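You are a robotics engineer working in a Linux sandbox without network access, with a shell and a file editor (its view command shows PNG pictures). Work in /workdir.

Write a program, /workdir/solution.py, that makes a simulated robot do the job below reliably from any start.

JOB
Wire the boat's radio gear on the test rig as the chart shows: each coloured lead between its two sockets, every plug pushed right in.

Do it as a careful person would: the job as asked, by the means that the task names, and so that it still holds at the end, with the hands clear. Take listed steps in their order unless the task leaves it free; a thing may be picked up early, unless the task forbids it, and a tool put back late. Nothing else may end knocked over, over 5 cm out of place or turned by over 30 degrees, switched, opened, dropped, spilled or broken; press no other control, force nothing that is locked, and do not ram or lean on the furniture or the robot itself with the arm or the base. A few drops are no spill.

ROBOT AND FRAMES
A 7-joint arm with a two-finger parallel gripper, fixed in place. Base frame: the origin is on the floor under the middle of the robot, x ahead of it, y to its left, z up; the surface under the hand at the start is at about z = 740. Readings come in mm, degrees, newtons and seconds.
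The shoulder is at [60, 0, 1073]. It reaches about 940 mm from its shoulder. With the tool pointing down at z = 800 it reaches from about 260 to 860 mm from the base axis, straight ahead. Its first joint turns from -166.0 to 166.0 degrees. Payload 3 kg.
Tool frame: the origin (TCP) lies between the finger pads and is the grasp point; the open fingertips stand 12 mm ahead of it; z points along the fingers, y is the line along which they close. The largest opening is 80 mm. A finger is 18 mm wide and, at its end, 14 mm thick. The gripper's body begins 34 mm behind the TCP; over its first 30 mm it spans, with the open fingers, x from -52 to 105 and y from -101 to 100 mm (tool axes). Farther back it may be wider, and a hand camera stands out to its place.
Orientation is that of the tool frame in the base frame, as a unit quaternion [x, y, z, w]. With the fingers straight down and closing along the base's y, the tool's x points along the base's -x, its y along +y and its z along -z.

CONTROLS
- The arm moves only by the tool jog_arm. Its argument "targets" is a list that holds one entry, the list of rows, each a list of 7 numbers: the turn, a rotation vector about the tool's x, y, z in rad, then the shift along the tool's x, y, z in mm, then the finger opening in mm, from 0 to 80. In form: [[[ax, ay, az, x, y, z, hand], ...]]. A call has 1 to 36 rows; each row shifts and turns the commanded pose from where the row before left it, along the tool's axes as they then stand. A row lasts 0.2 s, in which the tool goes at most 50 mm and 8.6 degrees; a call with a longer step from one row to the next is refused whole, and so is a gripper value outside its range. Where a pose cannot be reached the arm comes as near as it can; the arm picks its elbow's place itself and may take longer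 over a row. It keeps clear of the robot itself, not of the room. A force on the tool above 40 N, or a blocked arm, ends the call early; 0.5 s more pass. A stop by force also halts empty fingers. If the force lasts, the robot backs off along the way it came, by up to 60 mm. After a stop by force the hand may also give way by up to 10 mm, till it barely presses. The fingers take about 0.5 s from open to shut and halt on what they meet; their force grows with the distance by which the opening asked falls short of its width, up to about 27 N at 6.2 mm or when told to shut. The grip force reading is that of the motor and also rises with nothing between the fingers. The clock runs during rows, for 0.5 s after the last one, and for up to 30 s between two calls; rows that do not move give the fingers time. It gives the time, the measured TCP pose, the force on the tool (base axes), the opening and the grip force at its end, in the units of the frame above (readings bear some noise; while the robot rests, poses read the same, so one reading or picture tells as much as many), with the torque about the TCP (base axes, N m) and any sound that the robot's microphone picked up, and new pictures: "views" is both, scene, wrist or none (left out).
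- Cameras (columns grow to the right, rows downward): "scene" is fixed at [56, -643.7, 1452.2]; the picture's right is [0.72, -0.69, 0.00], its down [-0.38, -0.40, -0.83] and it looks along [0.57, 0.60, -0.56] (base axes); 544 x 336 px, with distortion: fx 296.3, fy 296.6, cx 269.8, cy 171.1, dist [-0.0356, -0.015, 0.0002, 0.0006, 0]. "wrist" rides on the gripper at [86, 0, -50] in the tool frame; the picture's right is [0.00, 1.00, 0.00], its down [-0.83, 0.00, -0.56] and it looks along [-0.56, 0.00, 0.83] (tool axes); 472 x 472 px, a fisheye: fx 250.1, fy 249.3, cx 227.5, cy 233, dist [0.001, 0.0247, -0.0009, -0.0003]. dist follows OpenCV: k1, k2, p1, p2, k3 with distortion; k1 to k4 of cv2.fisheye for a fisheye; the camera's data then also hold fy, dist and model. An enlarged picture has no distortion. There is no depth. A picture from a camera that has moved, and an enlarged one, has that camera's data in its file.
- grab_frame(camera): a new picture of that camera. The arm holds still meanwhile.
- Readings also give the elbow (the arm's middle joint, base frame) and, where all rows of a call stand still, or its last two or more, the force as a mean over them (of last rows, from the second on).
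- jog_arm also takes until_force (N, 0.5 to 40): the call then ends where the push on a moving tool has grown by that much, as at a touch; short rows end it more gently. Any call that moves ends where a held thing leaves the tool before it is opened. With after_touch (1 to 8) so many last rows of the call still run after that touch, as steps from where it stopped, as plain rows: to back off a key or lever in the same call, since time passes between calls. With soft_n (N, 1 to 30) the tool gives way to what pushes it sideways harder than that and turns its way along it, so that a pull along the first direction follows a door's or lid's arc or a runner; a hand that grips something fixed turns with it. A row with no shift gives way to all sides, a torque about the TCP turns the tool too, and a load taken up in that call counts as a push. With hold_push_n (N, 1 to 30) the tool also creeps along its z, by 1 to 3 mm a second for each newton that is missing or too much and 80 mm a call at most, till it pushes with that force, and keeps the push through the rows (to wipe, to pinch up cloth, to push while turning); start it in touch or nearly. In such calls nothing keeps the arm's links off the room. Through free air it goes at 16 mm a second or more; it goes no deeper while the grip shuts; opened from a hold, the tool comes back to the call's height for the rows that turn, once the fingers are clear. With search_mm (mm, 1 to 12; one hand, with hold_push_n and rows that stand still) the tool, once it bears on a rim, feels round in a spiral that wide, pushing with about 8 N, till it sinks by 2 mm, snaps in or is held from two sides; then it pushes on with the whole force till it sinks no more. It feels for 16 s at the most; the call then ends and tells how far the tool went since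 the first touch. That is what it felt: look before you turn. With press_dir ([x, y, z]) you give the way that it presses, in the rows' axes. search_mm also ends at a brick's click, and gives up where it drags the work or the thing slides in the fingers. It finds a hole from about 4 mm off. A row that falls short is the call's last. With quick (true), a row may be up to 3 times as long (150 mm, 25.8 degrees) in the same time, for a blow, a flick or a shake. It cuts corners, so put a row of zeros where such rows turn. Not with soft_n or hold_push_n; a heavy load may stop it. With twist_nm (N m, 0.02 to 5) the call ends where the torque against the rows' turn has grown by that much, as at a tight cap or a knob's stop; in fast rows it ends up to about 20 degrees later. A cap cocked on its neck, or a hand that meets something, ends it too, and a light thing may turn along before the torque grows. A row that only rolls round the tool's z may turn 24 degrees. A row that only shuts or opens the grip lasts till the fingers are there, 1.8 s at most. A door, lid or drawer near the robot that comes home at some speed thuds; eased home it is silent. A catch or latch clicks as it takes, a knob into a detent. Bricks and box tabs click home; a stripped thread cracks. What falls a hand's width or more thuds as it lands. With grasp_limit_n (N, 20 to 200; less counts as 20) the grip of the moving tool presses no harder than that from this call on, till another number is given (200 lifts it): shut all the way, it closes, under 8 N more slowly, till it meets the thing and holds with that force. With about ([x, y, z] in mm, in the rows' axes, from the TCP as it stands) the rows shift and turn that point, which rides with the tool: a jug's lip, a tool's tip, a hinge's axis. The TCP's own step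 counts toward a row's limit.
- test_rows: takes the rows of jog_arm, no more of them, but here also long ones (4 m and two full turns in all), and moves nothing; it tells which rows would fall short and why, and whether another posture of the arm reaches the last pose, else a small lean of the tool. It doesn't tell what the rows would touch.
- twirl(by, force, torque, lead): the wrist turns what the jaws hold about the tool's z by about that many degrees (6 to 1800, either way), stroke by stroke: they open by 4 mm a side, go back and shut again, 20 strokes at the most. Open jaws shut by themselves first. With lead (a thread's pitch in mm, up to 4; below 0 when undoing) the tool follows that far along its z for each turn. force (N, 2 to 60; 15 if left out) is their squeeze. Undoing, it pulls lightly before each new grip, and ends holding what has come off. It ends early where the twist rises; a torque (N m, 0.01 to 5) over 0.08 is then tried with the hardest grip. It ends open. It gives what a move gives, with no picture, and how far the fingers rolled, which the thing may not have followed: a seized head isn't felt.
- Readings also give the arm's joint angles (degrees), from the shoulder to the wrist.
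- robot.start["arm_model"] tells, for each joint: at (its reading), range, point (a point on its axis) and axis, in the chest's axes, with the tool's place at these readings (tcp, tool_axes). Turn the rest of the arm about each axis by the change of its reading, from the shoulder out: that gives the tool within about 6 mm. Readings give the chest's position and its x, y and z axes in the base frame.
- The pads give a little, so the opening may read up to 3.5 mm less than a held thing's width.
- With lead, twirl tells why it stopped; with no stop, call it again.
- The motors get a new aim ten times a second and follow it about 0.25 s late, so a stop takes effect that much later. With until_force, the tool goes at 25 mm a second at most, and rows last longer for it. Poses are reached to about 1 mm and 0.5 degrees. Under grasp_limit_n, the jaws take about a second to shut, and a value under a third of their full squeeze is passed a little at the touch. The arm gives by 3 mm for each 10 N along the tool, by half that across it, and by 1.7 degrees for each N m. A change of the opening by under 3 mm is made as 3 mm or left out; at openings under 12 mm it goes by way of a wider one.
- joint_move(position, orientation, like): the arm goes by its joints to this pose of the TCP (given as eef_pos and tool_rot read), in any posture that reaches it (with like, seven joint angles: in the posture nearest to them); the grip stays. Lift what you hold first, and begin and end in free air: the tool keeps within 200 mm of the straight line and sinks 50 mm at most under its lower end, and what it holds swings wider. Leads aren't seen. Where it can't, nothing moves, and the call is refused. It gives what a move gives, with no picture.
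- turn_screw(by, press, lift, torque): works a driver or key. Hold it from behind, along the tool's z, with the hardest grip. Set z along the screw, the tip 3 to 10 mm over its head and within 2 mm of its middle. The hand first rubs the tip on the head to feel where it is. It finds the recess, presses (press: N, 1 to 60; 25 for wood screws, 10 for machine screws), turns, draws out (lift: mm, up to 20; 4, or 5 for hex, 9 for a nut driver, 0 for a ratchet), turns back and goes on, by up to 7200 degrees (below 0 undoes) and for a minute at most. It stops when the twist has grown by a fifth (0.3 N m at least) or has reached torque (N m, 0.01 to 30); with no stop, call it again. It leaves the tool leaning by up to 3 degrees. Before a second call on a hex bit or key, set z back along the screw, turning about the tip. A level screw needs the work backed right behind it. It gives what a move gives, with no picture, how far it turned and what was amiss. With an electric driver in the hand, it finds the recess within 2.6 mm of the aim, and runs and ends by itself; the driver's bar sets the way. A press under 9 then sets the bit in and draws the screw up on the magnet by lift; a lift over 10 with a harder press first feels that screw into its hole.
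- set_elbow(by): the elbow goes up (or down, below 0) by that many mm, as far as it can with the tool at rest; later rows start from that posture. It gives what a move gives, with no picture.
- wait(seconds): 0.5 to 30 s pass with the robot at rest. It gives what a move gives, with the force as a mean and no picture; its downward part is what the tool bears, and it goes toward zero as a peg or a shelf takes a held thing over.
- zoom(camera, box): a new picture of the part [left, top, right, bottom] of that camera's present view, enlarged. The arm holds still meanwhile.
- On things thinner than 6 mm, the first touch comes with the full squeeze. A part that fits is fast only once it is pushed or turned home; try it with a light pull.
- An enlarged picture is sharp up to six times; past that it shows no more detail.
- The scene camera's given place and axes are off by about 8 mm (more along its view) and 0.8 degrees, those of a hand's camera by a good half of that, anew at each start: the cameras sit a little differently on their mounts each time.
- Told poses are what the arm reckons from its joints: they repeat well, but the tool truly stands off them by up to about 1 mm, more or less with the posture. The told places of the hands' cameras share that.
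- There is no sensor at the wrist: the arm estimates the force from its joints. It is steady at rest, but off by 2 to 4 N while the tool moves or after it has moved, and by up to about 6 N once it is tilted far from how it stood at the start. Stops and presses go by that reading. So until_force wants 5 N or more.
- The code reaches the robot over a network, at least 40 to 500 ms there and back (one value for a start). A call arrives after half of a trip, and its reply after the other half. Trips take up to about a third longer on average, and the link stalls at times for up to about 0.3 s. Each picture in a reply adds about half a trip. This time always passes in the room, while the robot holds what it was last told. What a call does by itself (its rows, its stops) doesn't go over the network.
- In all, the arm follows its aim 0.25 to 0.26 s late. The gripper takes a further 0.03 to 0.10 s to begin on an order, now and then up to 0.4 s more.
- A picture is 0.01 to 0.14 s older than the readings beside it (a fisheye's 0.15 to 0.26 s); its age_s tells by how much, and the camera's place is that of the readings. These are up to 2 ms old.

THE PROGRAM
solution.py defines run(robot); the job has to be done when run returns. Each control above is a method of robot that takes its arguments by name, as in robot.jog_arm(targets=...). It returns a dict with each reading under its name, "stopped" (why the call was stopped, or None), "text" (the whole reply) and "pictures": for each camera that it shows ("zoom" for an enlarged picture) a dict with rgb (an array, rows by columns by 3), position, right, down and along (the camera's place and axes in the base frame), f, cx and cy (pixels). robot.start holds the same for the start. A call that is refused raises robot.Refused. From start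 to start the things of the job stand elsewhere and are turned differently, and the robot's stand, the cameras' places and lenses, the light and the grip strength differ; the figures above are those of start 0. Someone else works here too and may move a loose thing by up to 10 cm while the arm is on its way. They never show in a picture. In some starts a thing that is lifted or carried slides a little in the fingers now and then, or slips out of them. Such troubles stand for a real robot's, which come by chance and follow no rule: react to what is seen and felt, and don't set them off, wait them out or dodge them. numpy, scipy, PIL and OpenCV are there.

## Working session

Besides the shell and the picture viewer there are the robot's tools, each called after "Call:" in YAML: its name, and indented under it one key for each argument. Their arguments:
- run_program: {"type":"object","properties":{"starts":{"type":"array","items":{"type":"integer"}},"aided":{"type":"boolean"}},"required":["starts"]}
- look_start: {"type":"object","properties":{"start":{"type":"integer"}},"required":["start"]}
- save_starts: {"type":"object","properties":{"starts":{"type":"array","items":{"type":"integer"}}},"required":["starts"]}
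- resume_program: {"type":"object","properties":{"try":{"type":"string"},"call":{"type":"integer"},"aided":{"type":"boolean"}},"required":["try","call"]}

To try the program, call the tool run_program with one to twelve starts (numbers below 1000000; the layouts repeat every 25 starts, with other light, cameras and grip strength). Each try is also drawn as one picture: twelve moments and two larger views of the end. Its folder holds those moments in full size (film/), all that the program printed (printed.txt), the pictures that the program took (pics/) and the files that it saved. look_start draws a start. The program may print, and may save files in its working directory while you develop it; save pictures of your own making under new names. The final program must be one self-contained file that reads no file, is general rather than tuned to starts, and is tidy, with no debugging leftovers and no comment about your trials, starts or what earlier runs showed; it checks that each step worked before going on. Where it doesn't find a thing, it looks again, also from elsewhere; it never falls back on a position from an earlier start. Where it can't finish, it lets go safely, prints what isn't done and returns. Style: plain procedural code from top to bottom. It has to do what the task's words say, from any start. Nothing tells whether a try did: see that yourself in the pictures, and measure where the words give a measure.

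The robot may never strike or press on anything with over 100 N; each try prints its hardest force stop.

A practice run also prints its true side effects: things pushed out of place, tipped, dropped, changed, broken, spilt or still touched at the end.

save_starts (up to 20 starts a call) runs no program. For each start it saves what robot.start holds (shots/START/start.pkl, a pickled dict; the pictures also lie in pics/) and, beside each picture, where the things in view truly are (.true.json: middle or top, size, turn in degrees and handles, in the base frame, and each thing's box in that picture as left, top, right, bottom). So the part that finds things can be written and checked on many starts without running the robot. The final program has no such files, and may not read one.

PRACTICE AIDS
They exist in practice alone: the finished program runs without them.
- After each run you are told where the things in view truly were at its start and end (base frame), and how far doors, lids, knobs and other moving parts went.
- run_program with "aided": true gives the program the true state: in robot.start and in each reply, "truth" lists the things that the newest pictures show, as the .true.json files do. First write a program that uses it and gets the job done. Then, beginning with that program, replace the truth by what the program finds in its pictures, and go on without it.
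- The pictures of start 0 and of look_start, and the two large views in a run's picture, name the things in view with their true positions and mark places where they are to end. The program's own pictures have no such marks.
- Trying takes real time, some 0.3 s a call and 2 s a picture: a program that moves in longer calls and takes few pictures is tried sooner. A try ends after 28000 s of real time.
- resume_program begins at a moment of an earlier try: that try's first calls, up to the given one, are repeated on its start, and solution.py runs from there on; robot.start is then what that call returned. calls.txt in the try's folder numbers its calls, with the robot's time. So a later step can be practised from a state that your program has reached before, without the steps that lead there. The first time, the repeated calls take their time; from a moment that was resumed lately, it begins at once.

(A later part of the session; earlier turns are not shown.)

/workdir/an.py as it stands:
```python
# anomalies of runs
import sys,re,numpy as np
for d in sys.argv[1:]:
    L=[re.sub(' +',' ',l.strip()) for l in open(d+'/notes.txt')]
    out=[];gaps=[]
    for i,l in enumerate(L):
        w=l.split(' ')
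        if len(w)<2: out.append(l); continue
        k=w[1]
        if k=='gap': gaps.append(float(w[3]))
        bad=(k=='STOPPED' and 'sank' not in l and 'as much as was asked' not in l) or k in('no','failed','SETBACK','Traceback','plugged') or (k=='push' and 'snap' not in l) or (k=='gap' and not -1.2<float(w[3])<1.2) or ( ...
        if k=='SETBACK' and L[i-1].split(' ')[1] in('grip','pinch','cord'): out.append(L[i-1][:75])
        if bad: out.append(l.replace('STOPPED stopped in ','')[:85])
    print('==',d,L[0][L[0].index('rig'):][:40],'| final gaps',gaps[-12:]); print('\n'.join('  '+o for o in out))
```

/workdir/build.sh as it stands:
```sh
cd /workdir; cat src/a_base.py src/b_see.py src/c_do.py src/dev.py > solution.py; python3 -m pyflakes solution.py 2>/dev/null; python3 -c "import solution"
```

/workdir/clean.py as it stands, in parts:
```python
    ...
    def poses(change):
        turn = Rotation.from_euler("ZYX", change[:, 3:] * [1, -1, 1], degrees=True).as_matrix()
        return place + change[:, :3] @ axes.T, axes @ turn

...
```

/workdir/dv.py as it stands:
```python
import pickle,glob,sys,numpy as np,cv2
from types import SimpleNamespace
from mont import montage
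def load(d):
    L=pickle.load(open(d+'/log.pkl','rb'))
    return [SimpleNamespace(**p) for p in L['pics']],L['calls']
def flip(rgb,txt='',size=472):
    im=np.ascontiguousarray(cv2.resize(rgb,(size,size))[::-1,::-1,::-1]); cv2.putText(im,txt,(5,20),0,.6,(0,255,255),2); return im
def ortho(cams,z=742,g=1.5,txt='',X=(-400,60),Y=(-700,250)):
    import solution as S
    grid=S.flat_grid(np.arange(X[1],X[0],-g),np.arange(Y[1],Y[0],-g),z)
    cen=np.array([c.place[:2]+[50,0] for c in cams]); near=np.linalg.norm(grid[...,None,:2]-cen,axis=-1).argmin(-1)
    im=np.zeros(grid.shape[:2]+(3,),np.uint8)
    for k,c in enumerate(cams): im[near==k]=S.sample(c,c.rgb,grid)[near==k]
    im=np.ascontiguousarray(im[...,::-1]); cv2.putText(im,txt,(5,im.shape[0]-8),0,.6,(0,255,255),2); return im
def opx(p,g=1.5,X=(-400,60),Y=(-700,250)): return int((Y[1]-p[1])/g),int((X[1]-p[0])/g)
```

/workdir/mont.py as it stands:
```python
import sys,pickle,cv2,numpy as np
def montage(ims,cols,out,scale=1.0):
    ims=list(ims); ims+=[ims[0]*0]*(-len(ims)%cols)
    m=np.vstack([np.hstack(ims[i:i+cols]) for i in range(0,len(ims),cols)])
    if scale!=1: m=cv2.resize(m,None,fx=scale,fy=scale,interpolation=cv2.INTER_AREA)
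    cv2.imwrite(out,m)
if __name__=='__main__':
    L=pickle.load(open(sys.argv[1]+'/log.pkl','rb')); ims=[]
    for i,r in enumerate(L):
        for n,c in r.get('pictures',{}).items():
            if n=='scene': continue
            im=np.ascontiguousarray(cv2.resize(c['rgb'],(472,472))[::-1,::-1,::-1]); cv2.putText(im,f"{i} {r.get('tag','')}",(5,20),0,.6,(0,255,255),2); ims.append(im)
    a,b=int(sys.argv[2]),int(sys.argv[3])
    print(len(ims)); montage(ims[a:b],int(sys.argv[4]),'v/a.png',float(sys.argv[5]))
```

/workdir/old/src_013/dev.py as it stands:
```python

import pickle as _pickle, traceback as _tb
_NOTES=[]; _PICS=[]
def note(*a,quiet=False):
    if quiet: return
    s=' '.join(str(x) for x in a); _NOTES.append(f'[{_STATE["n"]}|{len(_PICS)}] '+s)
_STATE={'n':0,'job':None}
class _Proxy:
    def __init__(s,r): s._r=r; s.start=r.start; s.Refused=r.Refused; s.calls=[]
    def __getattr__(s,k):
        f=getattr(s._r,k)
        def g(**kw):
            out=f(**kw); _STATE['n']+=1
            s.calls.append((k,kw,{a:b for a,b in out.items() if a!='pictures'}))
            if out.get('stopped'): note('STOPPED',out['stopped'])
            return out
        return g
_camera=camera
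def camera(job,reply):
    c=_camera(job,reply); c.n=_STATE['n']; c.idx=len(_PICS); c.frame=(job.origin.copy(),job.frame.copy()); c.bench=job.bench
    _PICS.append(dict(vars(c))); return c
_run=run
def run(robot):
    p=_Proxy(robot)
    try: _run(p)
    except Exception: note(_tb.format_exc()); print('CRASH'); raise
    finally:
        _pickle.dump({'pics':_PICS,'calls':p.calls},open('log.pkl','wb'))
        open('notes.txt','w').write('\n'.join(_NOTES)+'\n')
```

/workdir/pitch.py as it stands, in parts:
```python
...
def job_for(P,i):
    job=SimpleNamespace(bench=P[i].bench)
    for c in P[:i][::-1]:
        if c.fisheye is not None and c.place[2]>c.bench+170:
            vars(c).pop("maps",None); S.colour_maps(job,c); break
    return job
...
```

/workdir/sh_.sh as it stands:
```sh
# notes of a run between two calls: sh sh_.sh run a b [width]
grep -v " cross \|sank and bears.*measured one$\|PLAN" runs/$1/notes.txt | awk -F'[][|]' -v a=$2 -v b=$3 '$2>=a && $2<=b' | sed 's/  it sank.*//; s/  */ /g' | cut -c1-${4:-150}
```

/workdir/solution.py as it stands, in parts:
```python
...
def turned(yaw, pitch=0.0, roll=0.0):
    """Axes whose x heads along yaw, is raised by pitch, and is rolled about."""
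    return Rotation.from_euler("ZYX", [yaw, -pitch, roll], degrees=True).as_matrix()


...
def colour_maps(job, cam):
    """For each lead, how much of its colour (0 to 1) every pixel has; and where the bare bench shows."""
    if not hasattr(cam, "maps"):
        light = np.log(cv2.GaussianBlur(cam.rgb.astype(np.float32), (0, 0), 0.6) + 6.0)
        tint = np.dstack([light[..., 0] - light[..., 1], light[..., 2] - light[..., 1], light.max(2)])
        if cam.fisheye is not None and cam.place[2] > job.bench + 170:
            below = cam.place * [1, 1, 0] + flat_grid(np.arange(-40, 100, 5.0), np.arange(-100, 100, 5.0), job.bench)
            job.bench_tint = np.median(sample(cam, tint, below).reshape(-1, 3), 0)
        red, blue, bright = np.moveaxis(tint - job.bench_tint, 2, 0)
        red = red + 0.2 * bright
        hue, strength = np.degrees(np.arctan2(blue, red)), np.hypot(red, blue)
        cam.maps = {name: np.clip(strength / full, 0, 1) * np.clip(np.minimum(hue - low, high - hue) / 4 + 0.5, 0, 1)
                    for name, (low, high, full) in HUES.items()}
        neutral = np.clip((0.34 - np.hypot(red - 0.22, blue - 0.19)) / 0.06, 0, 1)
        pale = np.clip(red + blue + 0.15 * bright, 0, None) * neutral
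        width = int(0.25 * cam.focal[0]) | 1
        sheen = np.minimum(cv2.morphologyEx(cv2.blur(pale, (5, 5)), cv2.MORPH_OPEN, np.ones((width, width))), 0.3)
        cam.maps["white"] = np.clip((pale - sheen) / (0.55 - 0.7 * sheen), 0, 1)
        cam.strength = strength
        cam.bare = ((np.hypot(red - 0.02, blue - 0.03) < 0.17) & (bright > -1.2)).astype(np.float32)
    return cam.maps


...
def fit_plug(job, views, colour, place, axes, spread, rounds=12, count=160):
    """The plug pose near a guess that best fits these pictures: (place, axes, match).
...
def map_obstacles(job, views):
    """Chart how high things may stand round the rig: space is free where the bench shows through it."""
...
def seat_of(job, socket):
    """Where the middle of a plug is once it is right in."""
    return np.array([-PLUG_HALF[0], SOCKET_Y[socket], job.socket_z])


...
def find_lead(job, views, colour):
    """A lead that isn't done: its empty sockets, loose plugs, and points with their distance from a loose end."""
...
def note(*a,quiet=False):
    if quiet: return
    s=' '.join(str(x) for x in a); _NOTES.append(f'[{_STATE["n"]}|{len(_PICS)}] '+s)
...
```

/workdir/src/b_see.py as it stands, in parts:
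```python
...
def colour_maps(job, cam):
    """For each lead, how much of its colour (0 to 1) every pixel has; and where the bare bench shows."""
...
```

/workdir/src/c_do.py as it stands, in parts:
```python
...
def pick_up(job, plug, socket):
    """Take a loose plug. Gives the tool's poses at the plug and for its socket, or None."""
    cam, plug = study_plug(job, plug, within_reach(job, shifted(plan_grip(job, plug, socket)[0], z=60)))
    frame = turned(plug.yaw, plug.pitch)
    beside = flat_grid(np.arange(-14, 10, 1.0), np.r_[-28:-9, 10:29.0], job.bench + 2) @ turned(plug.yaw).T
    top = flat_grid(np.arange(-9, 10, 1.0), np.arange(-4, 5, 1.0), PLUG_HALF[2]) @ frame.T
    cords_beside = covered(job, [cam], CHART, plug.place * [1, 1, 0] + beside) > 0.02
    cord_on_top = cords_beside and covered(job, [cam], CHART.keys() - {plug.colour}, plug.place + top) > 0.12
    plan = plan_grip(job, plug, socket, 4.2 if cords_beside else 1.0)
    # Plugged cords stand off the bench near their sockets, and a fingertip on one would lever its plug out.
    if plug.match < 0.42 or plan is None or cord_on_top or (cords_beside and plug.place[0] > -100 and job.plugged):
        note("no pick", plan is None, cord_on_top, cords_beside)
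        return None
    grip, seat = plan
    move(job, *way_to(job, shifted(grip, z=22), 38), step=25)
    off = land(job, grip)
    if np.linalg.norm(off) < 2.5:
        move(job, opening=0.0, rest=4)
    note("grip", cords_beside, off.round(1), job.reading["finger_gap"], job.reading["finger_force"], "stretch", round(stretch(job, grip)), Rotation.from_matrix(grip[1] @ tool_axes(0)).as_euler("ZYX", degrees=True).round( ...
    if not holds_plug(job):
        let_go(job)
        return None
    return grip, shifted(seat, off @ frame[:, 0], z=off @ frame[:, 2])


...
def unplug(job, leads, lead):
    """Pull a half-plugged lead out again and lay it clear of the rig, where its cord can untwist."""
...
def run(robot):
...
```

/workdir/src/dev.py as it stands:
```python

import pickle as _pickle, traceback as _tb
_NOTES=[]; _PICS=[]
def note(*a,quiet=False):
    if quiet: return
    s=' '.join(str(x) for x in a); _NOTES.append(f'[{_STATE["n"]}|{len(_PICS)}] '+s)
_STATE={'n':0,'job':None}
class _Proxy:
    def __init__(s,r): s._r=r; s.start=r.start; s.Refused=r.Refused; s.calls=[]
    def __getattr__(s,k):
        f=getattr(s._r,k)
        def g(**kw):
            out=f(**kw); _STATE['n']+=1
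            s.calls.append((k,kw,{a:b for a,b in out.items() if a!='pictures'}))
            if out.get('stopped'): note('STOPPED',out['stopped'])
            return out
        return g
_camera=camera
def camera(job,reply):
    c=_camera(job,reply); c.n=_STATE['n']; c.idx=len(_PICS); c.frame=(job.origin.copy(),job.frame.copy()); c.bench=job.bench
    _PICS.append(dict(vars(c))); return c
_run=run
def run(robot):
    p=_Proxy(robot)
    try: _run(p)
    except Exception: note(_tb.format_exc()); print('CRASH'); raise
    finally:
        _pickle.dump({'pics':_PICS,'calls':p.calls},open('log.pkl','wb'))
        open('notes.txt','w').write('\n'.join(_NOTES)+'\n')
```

Call:
resume_program:
  try: "013_start28"
  call: 325

```text
start 28: the program ran to its end; ended at 1797 s after 298 calls; force stops 0; side effects: none; picture: runs/014_start28/film.png
truly, at the start (base frame, mm): red lead middle [231.0, 581.0, 743.0]; red plug middle [278.0, 654.0, 746.0], turned -50.0 degrees; red plug middle [312.0, 614.0, 746.0], turned -50.0 degrees; yellow lead middle [172.0, 701.0, 743.0]; yellow plug middle [195.0, 785.0, 746.0], turned -32.0 degrees; yellow plug middle [238.0, 757.0, 746.0], turned -32.0 degrees; white lead middle [412.0, 417.0, 743.0]; white plug middle [446.0, 497.0, 746.0], turned -40.0 degrees; white plug middle [486.0, 464.0, 746.0], turned -40.0 degrees; orange lead middle [340.0, 574.0, 743.0]; orange plug middle [390.0, 645.0, 746.0], turned -53.0 degrees; orange plug middle [422.0, 604.0, 746.0], turned -53.0 degrees; blue lead middle [599.0, 244.0, 743.0]; blue plug middle [641.0, 320.0, 746.0], turned -46.0 degrees; blue plug middle [677.0, 282.0, 746.0], turned -46.0 degrees; green lead middle [576.0, 366.0, 743.0]
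truly, at the end (base frame, mm): red lead middle [323.0, 674.0, 752.0]; red plug middle [328.0, 778.0, 763.0], turned -45.0 degrees; red plug middle [427.0, 679.0, 763.0], turned -45.0 degrees; yellow lead middle [358.0, 633.0, 753.0]; yellow plug middle [379.0, 727.0, 763.0], turned -45.0 degrees; yellow plug middle [452.0, 653.0, 763.0], turned -46.0 degrees; white lead middle [458.0, 536.0, 751.0]; white plug middle [478.0, 628.0, 763.0], turned -45.0 degrees; white plug middle [547.0, 558.0, 763.0], turned -45.0 degrees; orange lead middle [528.0, 474.0, 757.0]; orange plug middle [521.0, 584.0, 764.0], turned -45.0 degrees; orange plug middle [639.0, 466.0, 764.0], turned -45.0 degrees; blue lead middle [572.0, 428.0, 755.0]; blue plug middle [572.0, 533.0, 764.0], turned -45.0 degrees; blue plug middle [677.0, 428.0, 764.0], turned -45.0 degrees; green lead middle [606.0, 399.0, 751.0]
setbacks 0 moves 5
```

```bash
cd /workdir; sh sh_.sh 014_start28 0 400 130 | grep -v "SCENE\|cord \|pinch\|lay \| gap "; python3 an.py runs/014_start28
```

```text
[11|11] rig [335.5 783.3 0. ] 45.07 761.7 mount [ 0.73 -1.25 -12.74 -0.18 -0.17 0.11] 40 0.23
[24|23] plugged 4 [ 0.4 -0.8] 0.66
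[24|23] plugged 11 [-1.5 0. ] 0.75
[32|27] close white 2 [-0.2 -3.2 5. ] [-79. 22. 2.] -82 [0.46, 0.46, 0.46]
[35|27] grip False [-0.2 0.1 0.2] 11.9 44.9 stretch 489 [-79. 12. 0.]
[37|27] push [ 0. -1.3 -1. ] snap 11.9 [5.5, 5.5, 0.6]
[49|34] close green 2 [-1.8 -0.6 7. ] [78. 30. 4.] 81 [0.44, 0.69, 0.69]
[52|34] grip False [0.1 0.2 0.1] 12.2 44.7 stretch 527 [78. 20. 0.]
[54|34] push [ 2.3 -1.1 -0.7] snap 12.2 [5.1, 5.5, 0.6]
[81|46] close blue 2 [0.3 0.6 0.8] [15. -2. 1.] 17 [0.72, 0.72, 0.47]
[84|46] grip False [ 0.5 -0.1 -0.1] 11.9 45.0 stretch 445 [ 15. -12. 0.]
[86|46] push [ 1.1 -1.4 -1.3] snap 11.9 [5.1, 5.4, 0.5]
[98|53] close blue 2 [0.3 1.8 1.1] [92. -1. -1.] 93 [0.78, 0.78, 0.52]
[101|53] grip False [ 0.1 0.2 -0.6] 11.9 45.5 stretch 495 [ 92. -11. 0.]
[103|53] push [ 1.7 -1.2 -1.9] snap 11.9 [5.3, 5.7, 0.5]
[145|70] close red 2 [ 0.1 -0.5 0.6] [ 0. -1. -2.] 2 [0.77, 0.77, 0.74]
[148|70] grip False [0.8 0.6 0. ] 11.9 45.0 stretch 527 [ 0. -11. 0.]
[150|70] push [ 0.1 -1.4 -0.4] snap 11.9 [5.6, 6.1, 0.4]
[162|77] close red 2 [-0.1 -0.2 1.4] [-86. -1. -2.] -85 [0.72, 0.72, 0.72]
[165|77] grip False [-0.4 0.2 0.1] 11.9 45.2 stretch 566 [-86. -11. 0.]
[167|77] push [-1. -1.1 -0.8] snap 11.9 [5.0, 5.3, 1.0]
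[194|89] close orange 2 [-0.2 0.7 1.1] [-5. -2. 0.] -6 [0.72, 0.72, 0.72]
[197|89] grip False [ 0. 0.6 -0.4] 11.9 44.8 stretch 435 [ -5. -12. 0.]
[199|89] push [ 0.7 -1.1 -1.2] snap 11.9 [5.1, 5.3, 0.5]
[211|96] close orange 2 [-0.8 -1.7 1.5] [-99. -2. -1.] -99 [0.69, 0.69, 0.69]
[214|96] grip False [ 0.3 0.3 -0.4] 11.9 45.2 stretch 491 [-99. -12. 0.]
[216|96] push [ 0.1 -1.5 -1.4] snap 11.9 [5.5, 5.4, 0.5]
[243|108] close yellow 2 [-0. -0.1 0.2] [-0. 1. 1.] 0 [0.73, 0.73, 0.72]
[246|108] grip False [-0.4 -0.3 0.1] 11.9 45.3 stretch 496 [-0. -9. -0.]
[248|108] push [ 0.6 -1.4 0.7] snap 11.9 [5.2, 5.5, 0.6]
[260|115] close yellow 2 [ 0.4 -2.2 0.9] [-95. -1. 0.] -95 [0.69, 0.69, 0.69]
[263|115] grip False [ 0.6 0.1 -0.1] 12.2 45.1 stretch 524 [-95. -11. 0.]
[265|115] push [-0.2 -1.2 -0.2] snap 12.2 [5.2, 5.2, 0.2]
== runs/014_start28 rig [335.5 783.3 0. ] 45.07 761.7 mount  | final gaps [-0.5, -0.3, 0.0, 0.4, -1.6, 0.1, -1.3, 0.1, 0.3, 0.2, 0.3, 0.8]
  [24|23] plugged 4 [ 0.4 -0.8] 0.66
  [24|23] plugged 11 [-1.5 0. ] 0.75
  [26|24] gap 4 -1.2 [-0.5 0.8 0. ] 0.6
  [41|28] gap 6 -1.5 [-0.3 0.4 0. ] 0.61
  [283|125] gap 4 -1.6 [-0.4 0.4 -0. ] 0.52
  [287|127] gap 6 -1.3 [-0.2 0.5 0. ] 0.59
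```

```bash
cd /workdir && python3 - <<'EOF'
from pitch import *
P,C=load('runs/014_start28'); ims=[];ms=[]
for i,col in ((25,'white'),(26,'white'),(32,'green'),(33,'green')):
    cam=P[i]; job=job_for(P,i); mp=S.colour_maps(job,cam)[col]
    ims.append(flip(cam.rgb,str(i),400)); ms.append(flip(np.dstack([(mp*255).astype(np.uint8)]*3),'',400))
montage(ims+ms,4,'v/a.png',1)
EOF
```

```text
(no output)
```

View /workdir/v/a.png

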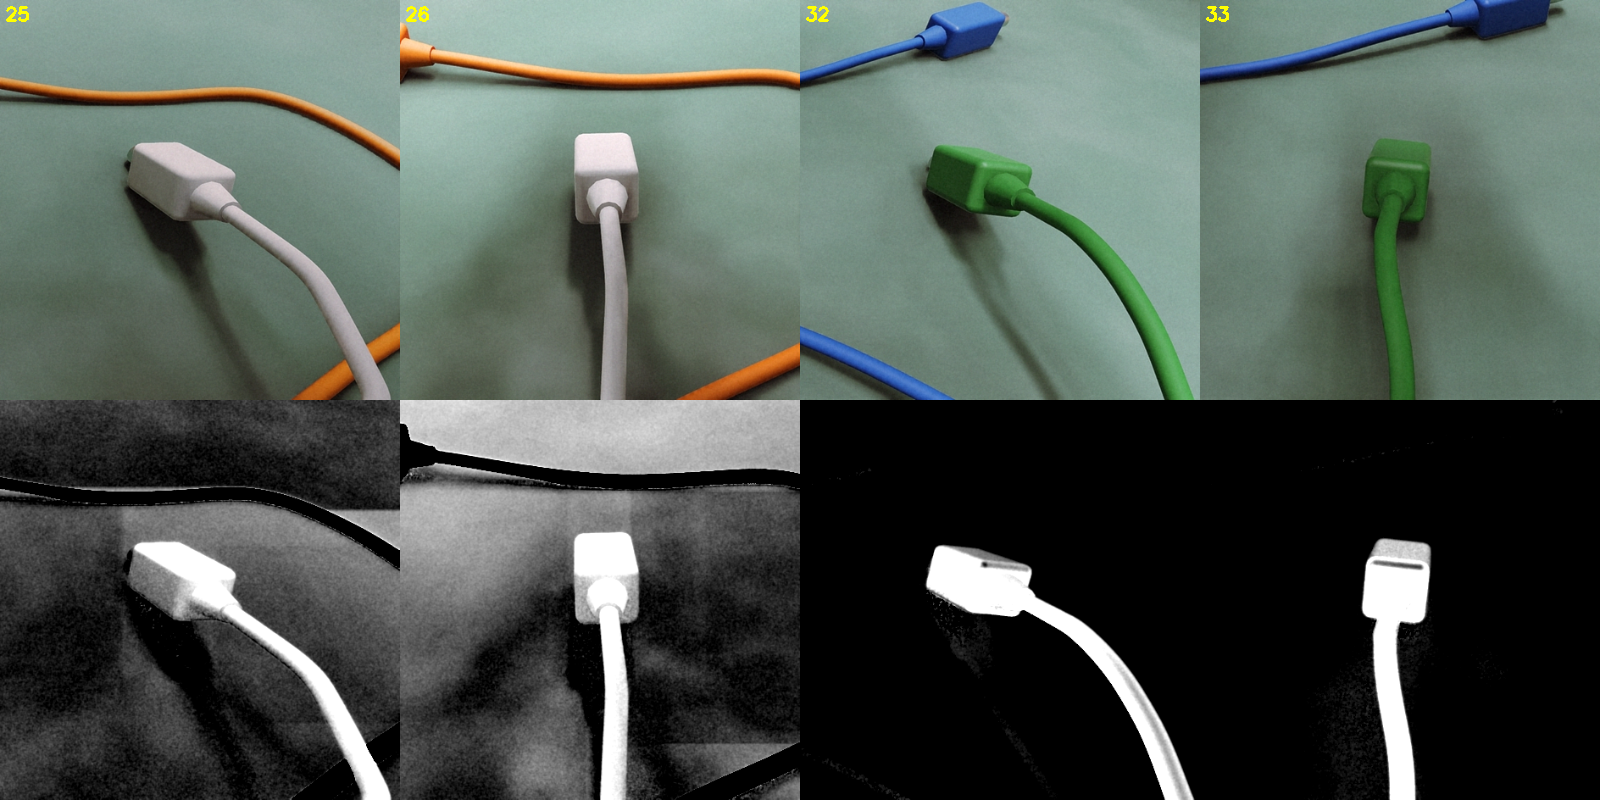

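```bash
cd /workdir && cp solution.py solA.py && python3 - <<'EOF'
s=open('solution.py').read()
a="sheen = np.minimum(cv2.morphologyEx(cv2.blur(pale, (5, 5)), cv2.MORPH_OPEN, np.ones((width, width))), 0.3)"
assert a in s
open('solB.py','w').write(s.replace(a,"sheen = cv2.medianBlur((np.minimum(pale, 0.3) * 800).astype(np.uint8), width).astype(np.float32) / 800").replace("int(0.25 * cam.focal[0]) | 1","min(int(0.25 * cam.focal[0]), 200) | 1"))
EOF
cat > wh.py <<'EOF'
from dv import *
import importlib,re
from multiprocessing import Pool
def one(arg):
    d,mod=arg; S=importlib.import_module(mod)
    P,C=load(d); out=[]
    def job_for(i):
        job=SimpleNamespace(bench=P[i].bench,socket_z=P[i].bench+23,plugged=set())
        for c in P[:i][::-1]:
            if c.fisheye is not None and c.place[2]>c.bench+170: vars(c).pop('maps',None); S.colour_maps(job,c); break
        return job
    first=True
    for l in open(d+'/notes.txt'):
        m=re.match(r'\[(\d+)\|(\d+)\] close white (?:\d )?\[.*?\] \[(.*?)\]',l)
        if m:
            i=int(m[2])-1; cam=P[i]; job=job_for(i); yaw=float(m[3].split()[0])
            ray=cam.axes@np.r_[(np.array(cam.rgb.shape[1::-1])/2-cam.centre)/cam.focal,1]
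            p=cam.place+ray*(job.bench+6.5-cam.place[2])/ray[2]
            out.append(('close',S.fit_plug(job,[cam],'white',p,S.turned(yaw),[3,3,.6,8,6,4],10,120)[2]))
        m=re.match(r'\[(\d+)\|(\d+)\] gap ([46]) ',l)
        if m:
            i=int(m[2])-1; cam=P[i]; job=job_for(i)
            out.append(('gap',S.fit_plug(job,[cam],'white',S.seat_of(job,int(m[3])),np.eye(3),[3,1,0.1,2,1,6],8,100)[2]))
        m=re.match(r'\[(\d+)\|(\d+)\] SCENE \[(.*?)\]',l)
        if m:
            i=int(m[2]); views=P[i-4:i]
            if any(c.fisheye is None or c.place[0]<-260 for c in views): continue
            job=job_for(i-1)
            if first: S.map_obstacles(job,P[i-12:i-4]); relief=job.relief; first=False; out.append(('obst',(relief>job.bench+20).mean()))
            job.relief=relief; job.plugged={int(x) for x in m[3].split(',') if x.strip()}
            for k in (4,6):
                home=S.seat_of(job,k); cam=min(views,key=lambda cam:np.linalg.norm(cam.place-home))
                p,_,mt=S.fit_plug(job,[cam],'white',home,np.eye(3),[3,1,0,2,0,3],5,70)
                out.append(('full',mt) if k in job.plugged else ('empty',mt*(abs(p[0]-home[0])<6)))
            if {4,6}<=job.plugged or int(m[1])>250: continue
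            L=S.find_lead(job,views,'white'); out.append(('cord',len(L.cord)+8*len(L.filled)))
            out+=[('plug',p.match) for p in L.plugs]+[('plug',0)]*(len(L.empty)-len(L.plugs))
    return out
if __name__=='__main__':
  for mod in ('solA','solB'):
    R=sum(Pool(2).map(one,[(d,mod) for d in sys.argv[1:]]),[])
    for k in ('close','gap','full','empty','cord','plug','obst'):
        v=np.sort([r[1] for r in R if r[0]==k]); print(mod,k,len(v),v[:6].round(2),np.median(v).round(2),v[-2:].round(2))
EOF
time python3 wh.py runs/012_* runs/013_* runs/011_start{19,2,9} 2>&1 | tail -14
```

```text
solA close 44 [0.33 0.42 0.48 0.51 0.54 0.56] 0.69 [0.79 0.8 ]
solA gap 63 [0.16 0.43 0.47 0.51 0.51 0.52] 0.63 [0.71 0.71]
solA full 469 [0.58 0.59 0.59 0.59 0.59 0.59] 0.66 [0.71 0.72]
solA empty 303 [0. 0. 0. 0. 0. 0.] 0.0 [0.17 0.18]
solA cord 135 [79 79 79 79 79 79] 79.0 [79 79]
solA plug 246 [0.43 0.44 0.49 0.57 0.62 0.63] 0.78 [0.84 0.84]
solA obst 16 [0.13 0.14 0.14 0.15 0.15 0.16] 0.16 [0.18 0.19]
solB close 44 [0.34 0.42 0.43 0.51 0.54 0.56] 0.7 [0.8  0.81]
solB gap 63 [0.16 0.34 0.38 0.45 0.49 0.51] 0.63 [0.73 0.73]
solB full 469 [0.6  0.6  0.6  0.61 0.61 0.61] 0.69 [0.78 0.78]
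solB empty 303 [0. 0. 0. 0. 0. 0.] 0.0 [0.14 0.15]
solB cord 135 [79 79 79 79 79 79] 79.0 [79 79]
solB plug 246 [0.42 0.44 0.49 0.57 0.62 0.63] 0.78 [0.85 0.85]
solB obst 16 [0.14 0.14 0.14 0.15 0.15 0.16] 0.17 [0.18 0.19]
real	2m45.245s
user	4m49.418s
sys	0m16.756s
```

```bash
cd /workdir && sed -i 's/if plug.match < 0.42 or plan is None/if plug.match < 0.36 or plan is None/' src/c_do.py && sh build.sh && rm -f solA.py solB.py
```

```text
(no output)
```

Call:
resume_program:
  try: "013_start28"
  call: 366

```text
start 28: the program ran to its end; ended at 2132 s after 374 calls; force stops 1, the hardest at 40 N; side effects: none; picture: runs/015_start28/film.png
truly, at the start (base frame, mm): red lead middle [231.0, 581.0, 743.0]; red plug middle [278.0, 654.0, 746.0], turned -50.0 degrees; red plug middle [312.0, 614.0, 746.0], turned -50.0 degrees; yellow lead middle [172.0, 701.0, 743.0]; yellow plug middle [195.0, 785.0, 746.0], turned -32.0 degrees; yellow plug middle [238.0, 757.0, 746.0], turned -32.0 degrees; white lead middle [412.0, 417.0, 743.0]; white plug middle [446.0, 497.0, 746.0], turned -40.0 degrees; white plug middle [486.0, 464.0, 746.0], turned -40.0 degrees; orange lead middle [340.0, 574.0, 743.0]; orange plug middle [390.0, 645.0, 746.0], turned -53.0 degrees; orange plug middle [422.0, 604.0, 746.0], turned -53.0 degrees; blue lead middle [599.0, 244.0, 743.0]; blue plug middle [641.0, 320.0, 746.0], turned -46.0 degrees; blue plug middle [677.0, 282.0, 746.0], turned -46.0 degrees; green lead middle [576.0, 366.0, 743.0]
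truly, at the end (base frame, mm): red lead middle [324.0, 674.0, 751.0]; red plug middle [328.0, 778.0, 763.0], turned -45.0 degrees; red plug middle [427.0, 679.0, 763.0], turned -45.0 degrees; yellow lead middle [357.0, 634.0, 753.0]; yellow plug middle [379.0, 727.0, 763.0], turned -45.0 degrees; yellow plug middle [452.0, 653.0, 763.0], turned -45.0 degrees; white lead middle [495.0, 579.0, 775.0]; white plug middle [478.0, 628.0, 763.0], turned -45.0 degrees; white plug middle [546.0, 559.0, 763.0], turned -2.0 degrees; orange lead middle [529.0, 472.0, 756.0]; orange plug middle [522.0, 583.0, 763.0], turned -44.0 degrees; orange plug middle [639.0, 467.0, 763.0], turned -45.0 degrees; blue lead middle [572.0, 427.0, 754.0]; blue plug middle [572.0, 533.0, 764.0], turned -45.0 degrees; blue plug middle [677.0, 428.0, 763.0], turned -45.0 degrees; green lead middle [606.0, 399.0, 751.0]
setbacks 3 moves 7
```

```bash
cd /workdir; python3 an.py runs/015_start28;  sh sh_.sh 015_start28 20 75 160; grep "white\|unplug" runs/015_start28/notes.txt | grep -v cross | cut -c1-140 | tail -12; python3 - <<'EOF'
from dv import *
P,C=load('runs/015_start28'); S=[];run=[]
for c in P[8:]:
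    if c.fisheye is not None and c.place[2]>980 and -250<c.place[0]<-190 and abs(c.axes[2,2]+.91)<.02:
        run.append(c)
        if len(run)==4: S.append(run); run=[]
montage([ortho(r,txt=str(r[-1].n),X=(-350,40),Y=(-640,0),g=1.7) for r in S[1:10]+S[-1:]],5,'v/a.png',1)
EOF
```

```text
== runs/015_start28 rig [335.5 783.5 0. ] 45.06 762.1 mount  | final gaps [0.0, 0.1, 0.1, 0.4, -1.7, 0.5, -0.2, 0.2, 0.3, 0.7, 0.4, 0.4]
  [28|27] plugged 4 [ 1.1 -1.8] 0.66
  [28|27] plugged 11 [-1.7 0.1] 0.77
  [41|31] push [ 6.7 -1.2 1.6] 11.6 [-0.1, 0.7, 0.0] stretch 624
  [42|31] push [ 6.1 -1.2 1.2] 11.6 None stretch 624
  [44|31] failed True 11.6
  [47|31] SETBACK white
  [56|37] no pick False False True
  [56|37] SETBACK white
  [89|49] gap 6 -1.2 [-0.1 0.8 -0. ] 0.57
  [195|91] grip True [0.5 0.1 7.2] 21.8 0.1 stretch 496 [ -6. -11. 0.]
  [197|91] SETBACK red
  [243|109] row 5: the force on the tool passed its limit at 40 N (the readings are fro
  [296|129] gap 5 -3.3 [ 1.6 -0.2 0. ] 0.63
  [359|157] gap 4 -1.7 [-0.1 0.5 0. ] 0.56
[28|27] plugged 4 [ 1.1 -1.8] 0.66
[28|27] plugged 11 [-1.7 0.1] 0.77
[30|28] gap 4 -1.0 [-0.6 0.6 0. ] 0.55
[32|29] gap 11 0.6 [-0.2 0.7 0. ] 0.75
[32|29] SCENE [4, 11] r79(-133,-53,-4|0.79)(-137,-105,-4|0.79) y79(-100,99,12|0.64)(-89,48,12|0.74) w24(-130,-238,-91|0.76) o79(-207,-148,53|0.62)(-127,-267,1|0
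[36|31] close white 2 [-1.6 -0.3 7.9] [-94. 35. 3.] -91 [0.35, 0.4, 0.41]
[39|31] grip True [ 0.2 0.2 -0.1] 11.6 44.9 stretch 539 [-94. 25. 0.]
[41|31] push [ 6.7 -1.2 1.6] 11.6 [-0.1, 0.7, 0.0] stretch 624
[42|31] push [ 6.1 -1.2 1.2] 11.6 None stretch 624
[44|31] failed True 11.6
[47|31] SETBACK white
[52|35] SCENE [4, 11] r79(-134,-52,-4|0.80)(-138,-104,-4|0.78) y79(-100,99,12|0.63)(-89,48,12|0.71) w44(-99,-149,4|0.77) o79(-207,-147,52|0.62)(-128,-265,4|0.76
[56|37] close white 2 [-3. -1.6 2.3] [4. 2. 2.] 4 [0.27, 0.27, 0.23]
[56|37] no pick False False True
[56|37] SETBACK white
[61|41] SCENE [4, 11] r79(-134,-52,-4|0.82)(-138,-104,-4|0.79) y79(-101,99,12|0.65)(-89,48,12|0.69) w43(-97,-161,-2|0.76) o79(-207,-147,53|0.62)(-128,-265,4|0.7
[63|42] cord white [-144. -171. 741.] 43 0.98 2.1
[66|42] pinch [-0.6 -0.2 -0.2] 1.7
[68|42] lay True 1.7 [-214. -284. 756.] -25
[36|31] close white 2 [-1.6 -0.3  7.9] [-94.  35.   3.] -91 [0.35, 0.4, 0.41]
[47|31] SETBACK white
[56|37] close white 2 [-3.  -1.6  2.3] [4. 2. 2.] 4 [0.27, 0.27, 0.23]
[56|37] SETBACK white
[63|42] cord white [-144. -171.  741.] 43 0.98 2.1
[80|48] close white 2 [-5.3  7.3 12.8] [-26.  18. -25.] -18 [0.16, 0.38, 0.39]
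```

View /workdir/v/a.png

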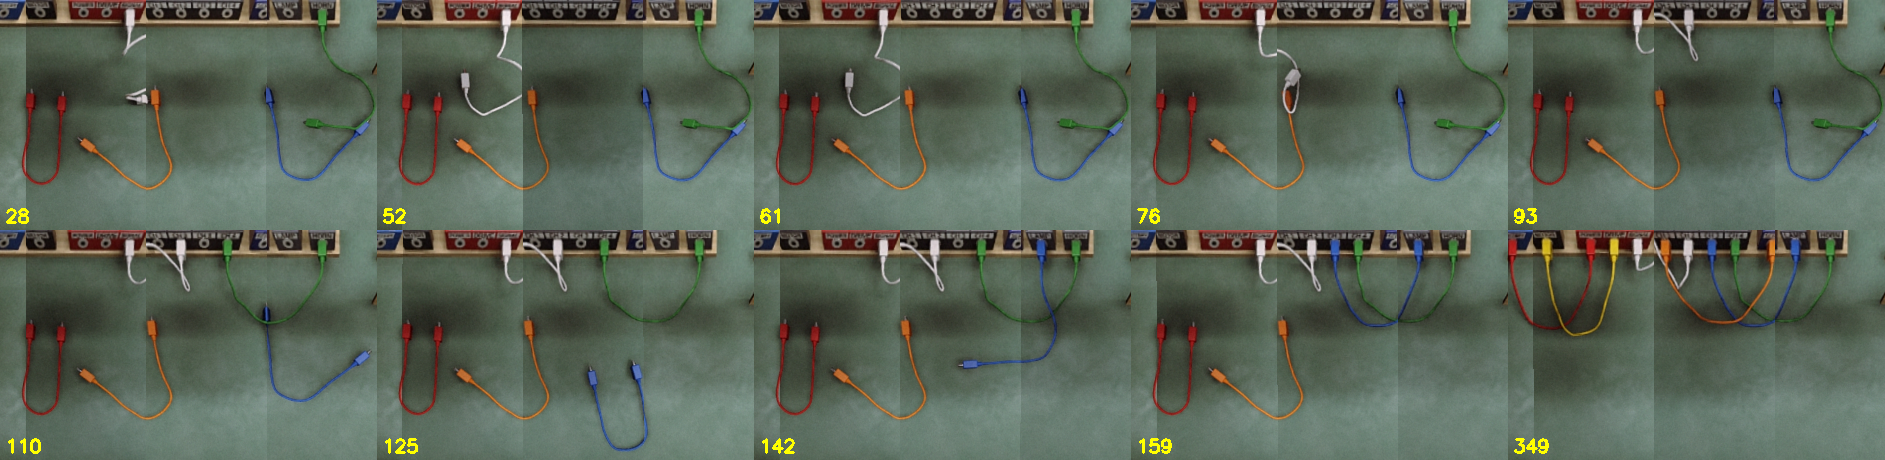

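```bash
cd /workdir && sh sh_.sh 015_start28 234 252 150; python3 - <<'EOF'
from pitch import *
P,C=load('runs/015_start28'); ims=[];ms=[]
for n in (242,243,244): print(n,{k:v for k,v in C[n-1][1].items() if k!='targets'},{k:v for k,v in C[n-1][2].items() if k in('contact_force','finger_gap','heard','stopped')})
for i,col in ((29,'white'),(30,'white'),(35,'white'),(36,'white'),(46,'white'),(47,'white')):
    cam=P[i]; job=job_for(P,i); mp=S.colour_maps(job,cam)[col]
    ims.append(flip(cam.rgb,str(i),300)); ms.append(flip(np.dstack([(mp*255).astype(np.uint8)]*3),'',300))
montage(ims+ms,6,'v/a.png',1)
EOF
```

```text
[234|107] SCENE [2, 4, 6, 7, 8, 10, 11] r71(-193,-45,77|0.78) y79(-197,62,-2|0.59)(-195,32,9|0.69) o79(-183,-149,44|0.69)(-129,-260,5|0.74)
[238|109] close red 2 [-0.1 -0.6 1.5] [76. 2. -1.] 77 [0.79, 0.79, 0.52]
[241|109] grip False [-0.6 -0.7 -0.6] 11.9 44.4 stretch 543 [76. -8. -0.]
[243|109] STOPPED stopped in row 5: the force on the tool passed its limit at 40 N (the readings are from after the stop); the commanded pose is now t
[243|109] push [ 0.6 -1.6 -2.2] snap 11.9 [5.6, 6.1, 0.8] the force on the tool passed its limit at stretch 707
[247|110] gap 0 -0.1 [0.3 0.5 0. ] 0.73
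[251|114] SCENE [0, 2, 4, 6, 7, 8, 10, 11] y79(-197,62,-2|0.59)(-195,31,6|0.68) o79(-158,-106,44|0.71)(-128,-260,-6|0.75)
242 {'views': 'none', 'until_force': 14} {'stopped': None, 'contact_force': [1.0, -0.3, 0.4], 'finger_gap': 11.9}
243 {'views': 'none', 'hold_push_n': 28, 'press_dir': [-0.9846993639936185, 0.0005525203916372999, 0.17426088853147817], 'search_mm': 5} {'stopped': 'stopped in row 5: the force on the tool passed its limit at 40 N (the readings are from after the stop); the commanded pose is now the measured one', 'contact_force': [-3.8, -9.6, 3.5], 'finger_gap': 11.9, 'heard': 'snap'}
244 {'views': 'none'} {'stopped': None, 'contact_force': [0.0, -1.0, -0.4], 'finger_gap': 22.1}
```

View /workdir/v/a.png

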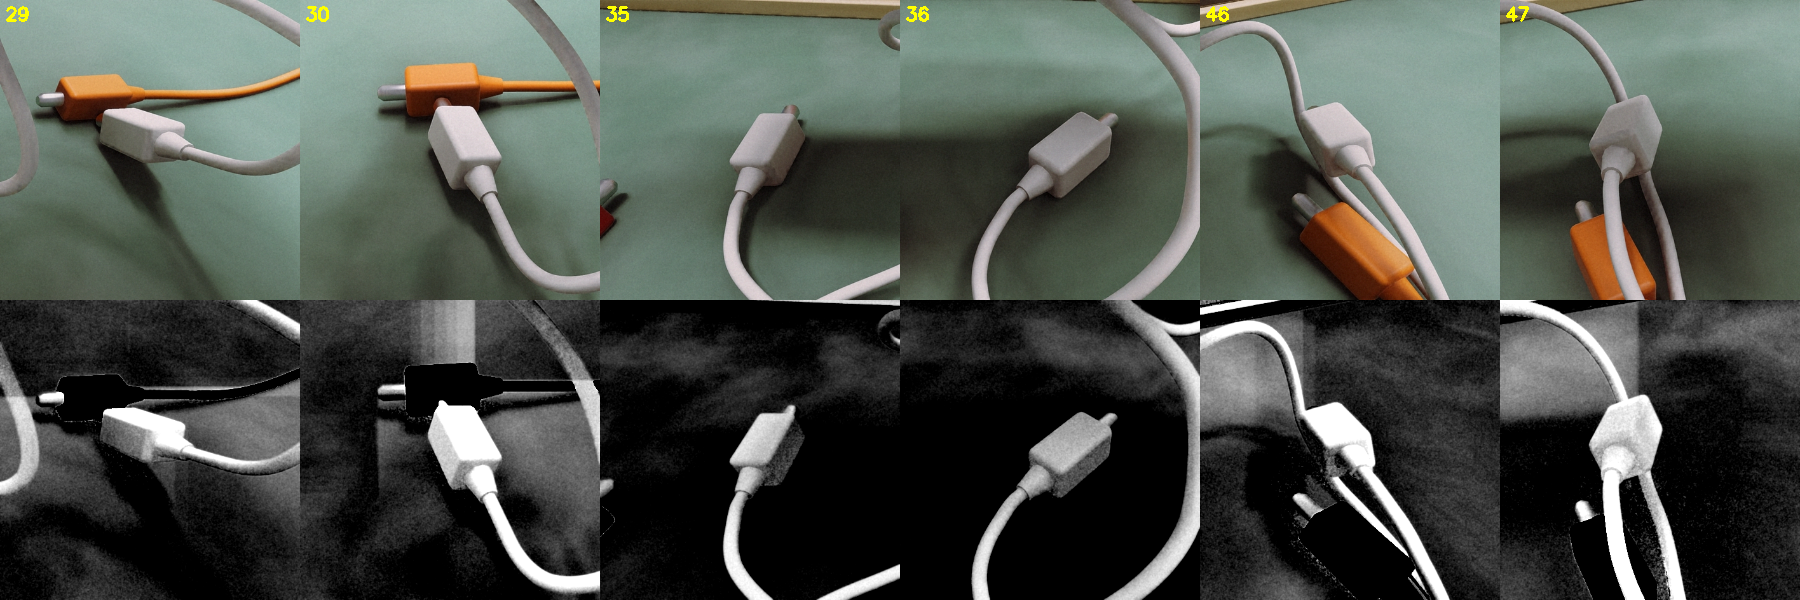

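```bash
cd /workdir && sed -i 's/if plug.match < 0.36 or plan is None/if plug.match < 0.41 or plan is None/' src/c_do.py && cat > src/x2.py <<'EOF'

# recovery exercise (development only)
_X={'unplug':0,'plug':0,'cord':0}
_next_step=next_step
def next_step(job,views,leads):
    half=[l for l in leads if l.filled]
    if half:
        _X['unplug']+=1
        if _X['unplug'] in (1,6):
            note('FORCED unplug'); unplug(job,leads,half[0]); return
    _next_step(job,views,leads)
_move=move
def move(job,*poses,**kw):
    if kw.get('until_force')==14 and kw.get('step')==20:
        _X['plug']+=1
        if _X['plug'] in (4,7,8,13):
            k={4:-1,7:-2,8:-3,13:-2}[_X['plug']]
            _move(job,*poses[:k],**kw); _move(job,opening=22,rest=3); _move(job,opening=0,rest=3); note('FORCED drop'); return False
    if kw.get('until_force')==10 and kw.get('step')==15 and len(poses)==1:
        _X['cord']+=1
        if _X['cord'] in (2,5):
            _move(job,*poses,**kw); _move(job,opening=18,rest=3); _move(job,opening=0,rest=3); note('FORCED cord drop'); return False
    return _move(job,*poses,**kw)
EOF
sh build.sh && cat src/x2.py >> solution.py && python3 -c "import solution"; cp solution.py /tmp/x2sol.py
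```

```text
(no output)
```

Call:
run_program:
  starts: [41,42]

```text
start 41: the program ran to its end; ended at 2244 s after 773 calls; force stops 0; side effects: none; picture: runs/016_start41/film.png
truly, at the start (base frame, mm): red lead middle [526.0, 248.0, 744.0]; red plug middle [602.0, 291.0, 746.0], turned -76.0 degrees; red plug middle [614.0, 240.0, 747.0], turned -79.0 degrees; yellow lead middle [663.0, 367.0, 743.0]; yellow plug middle [751.0, 371.0, 746.0], turned -105.0 degrees; yellow plug middle [737.0, 320.0, 746.0], turned -105.0 degrees; white lead middle [610.0, 76.0, 743.0]; white plug middle [697.0, 79.0, 746.0], turned -105.0 degrees; white plug middle [684.0, 29.0, 746.0], turned -105.0 degrees; orange lead middle [552.0, 189.0, 743.0]; orange plug middle [639.0, 176.0, 746.0], turned -116.0 degrees; orange plug middle [616.0, 129.0, 746.0], turned -116.0 degrees; blue lead middle [533.0, -200.0, 744.0]; blue plug middle [620.0, -190.0, 747.0], turned -98.0 degrees; blue plug middle [609.0, -237.0, 746.0], turned -99.0 degrees; green lead middle [534.0, -149.0, 743.0]
truly, at the end (base frame, mm): red lead middle [654.0, 197.0, 770.0]; red plug middle [732.0, 268.0, 763.0], turned -90.0 degrees; red plug middle [731.0, 128.0, 764.0], turned -90.0 degrees; yellow lead middle [651.0, 144.0, 752.0]; yellow plug middle [732.0, 92.0, 763.0], turned -90.0 degrees; white lead middle [290.0, 133.0, 780.0]; white plug middle [347.0, 133.0, 748.0], turned -177.0 degrees; white plug middle [371.0, 121.0, 753.0], turned 38.0 degrees; orange lead middle [658.0, -89.0, 755.0]; orange plug middle [731.0, -6.0, 764.0], turned -90.0 degrees; orange plug middle [732.0, -172.0, 763.0], turned -90.0 degrees; blue lead middle [656.0, -151.0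, 752.0]; blue plug middle [731.0, -78.0, 764.0], turned -90.0 degrees; blue plug middle [732.0, -226.0, 763.0], turned -90.0 degrees; green lead middle [662.0, -202.0, 756.0]; green plug middle [732.0, -280.0, 763.0], turned 90.0 degrees
Not done: the white lead is not right in the controller signal socket.
Not done: the white lead is not right in the receiver ch 2 socket.
setbacks 23 moves 12

start 42: the program ran to its end; ended at 1930 s after 792 calls; force stops 1, the hardest at 40 N; side effects: none; picture: runs/016_start42/film.png
truly, at the start (base frame, mm): red lead middle [285.0, 476.0, 743.0]; red plug middle [318.0, 557.0, 746.0], turned -39.0 degrees; red plug middle [359.0, 525.0, 746.0], turned -39.0 degrees; yellow lead middle [232.0, 687.0, 743.0]; yellow plug middle [285.0, 757.0, 746.0], turned -55.0 degrees; yellow plug middle [315.0, 715.0, 746.0], turned -55.0 degrees; white lead middle [477.0, 438.0, 743.0]; white plug middle [538.0, 500.0, 746.0], turned -61.0 degrees; white plug middle [563.0, 455.0, 746.0], turned -61.0 degrees; orange lead middle [338.0, 615.0, 743.0]; orange plug middle [402.0, 674.0, 746.0], turned -65.0 degrees; orange plug middle [424.0, 626.0, 746.0], turned -65.0 degrees; blue lead middle [683.0, 253.0, 743.0]; blue plug middle [740.0, 318.0, 746.0], turned -58.0 degrees; blue plug middle [767.0, 274.0, 746.0], turned -58.0 degrees; green lead middle [599.0, 324.0, 743.0]
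truly, at the end (base frame, mm): red lead middle [392.0, 603.0, 764.0]; red plug middle [497.0, 608.0, 764.0], turned 135.0 degrees; red plug middle [398.0, 707.0, 763.0], turned 135.0 degrees; yellow lead middle [429.0, 561.0, 763.0]; yellow plug middle [449.0, 656.0, 764.0], turned -45.0 degrees; yellow plug middle [523.0, 582.0, 763.0], turned -45.0 degrees; white lead middle [485.0, 449.0, 756.0]; white plug middle [405.0, 369.0, 746.0], turned 119.0 degrees; white plug middle [548.0, 557.0, 764.0], turned -134.0 degrees; orange lead middle [598.0, 404.0, 766.0]; orange plug middle [592.0, 513.0, 763.0], turned -44.0 degrees; orange plug middle [710.0, 396.0, 763.0], turned -46.0 degrees; blue lead middle [646.0, 359.0, 766.0]; blue plug middle [643.0, 462.0, 763.0], turned -44.0 degrees; blue plug middle [748.0, 358.0, 763.0], turned -45.0 degrees; green lead middle [675.0, 327.0, 768.0]
Not done: the white lead is not right in the receiver ch 2 socket.
setbacks 20 moves 13
```

```bash
cd /workdir; sh build.sh; for s in 41 42; do python3 an.py runs/016_start$s | head -1; grep -E "FORCED|unplug|SETBACK|no route|no pick|failed|lay False|passed its" runs/016_start$s/notes.txt | sed 's/|[0-9]*\]//; s/\[//' | cut -c1-28 | tr '\n' ';' | sed 's/SETBACK /S-/g; s/  */ /g'; echo; done
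cat > mo.py <<'EOF'
# survey mosaics: python3 mo.py cols run:n,n,n run:n,...
from dv import *
ims=[]
for a in sys.argv[2:]:
    d,ns=a.split(':'); P,C=load('runs/'+d); S=[];run=[]
    for c in P[8:]:
        if c.fisheye is not None and c.place[2]>980 and -250<c.place[0]<-190 and abs(c.axes[2,2]+.91)<.02:
            run.append(c)
            if len(run)==4: S.append(run); run=[]
    for n in map(int,ns.split(',')):
        r=min(S,key=lambda r:abs(r[-1].n-n)); ims.append(ortho(r,txt=d[9:]+':'+str(r[-1].n),X=(-420,60),Y=(-680,180),g=2.3))
montage(ims,int(sys.argv[1]),'v/a.png',1)
EOF
```

```text
== runs/016_start41 rig [742.1 268.5 0. ] 0.03 762.7 mount [ | final gaps [0.3, 2.6, 0.3, 0.2, 0.7, 0.5, 0.4, 0.3, 0.4, 0.8, 0.6, 0.6]
46 FORCED cord drop;46 lay False 0.0 [-331. -420;48 S-green;54 S-green;82 S-green;119 FORCED unplug;125 unplug white 12.1 False;140 S-white;153 FORCED cord drop;153 lay False 0.0 [-379. -28;155 S-white;264 FORCED drop;264 failed False 0.0;266 S-yellow;345 FORCED drop;345 failed False 0.0;347 S-red;354 S-white;361 S-white;391 FORCED drop;391 failed False 0.0;393 S-red;506 FORCED drop;506 failed False 0.0;508 S-green;521 S-green;526 no route white;526 S-white;544 S-green;566 FORCED unplug;572 unplug green 12.1 False;581 S-white;598 failed True 12.1;601 S-green;606 no route white;606 S-white;637 S-green;648 S-white;712 lay False 1.8 [-330. -28;715 S-white;720 no route white;720 S-white;735 S-white;740 no route white;740 S-white;
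== runs/016_start42 rig [406.2 714.9 0. ] 44.98 763.0 mount  | final gaps [0.6, 0.6, 0.3, 0.2, -0.7, 0.4, 0.7, 3.0, 0.5, 0.2, 0.4, 0.3]
56 FORCED unplug;62 unplug red 12.1 False;81 FORCED cord drop;81 lay False 0.0 [-331. -80;83 S-red;160 FORCED cord drop;160 lay False 0.0 [-331. -26;162 S-white;168 S-white;175 S-white;182 S-white;212 FORCED drop;212 failed False 0.0;214 S-green;293 FORCED drop;293 failed False 0.0;295 S-blue;325 FORCED drop;325 failed False 0.0;327 S-blue;440 FORCED drop;440 failed False 0.0;442 S-orange;479 FORCED unplug;485 STOPPED stopped in row 1;485 unplug orange 12.1 False;500 S-orange;572 lay False 1.2 [-341. -26;575 S-white;586 lay False 0.0 [-369. -26;588 S-white;598 lay False 3.4 [-335. -26;601 S-white;618 S-blue;646 lay False 1.9 [-369. -26;649 S-white;660 lay False 1.9 [-385. -26;663 S-white;674 no pick False False True;674 S-green;726 no route white;726 S-white;749 S-white;756 S-white;
```

```bash
cd /workdir && python3 mo.py 5 016_start41:119,130,145,160,350,365,526,580,640,720,740 016_start42:56,68,155,167,187,570,660,725,755
```

```text
(no output)
```

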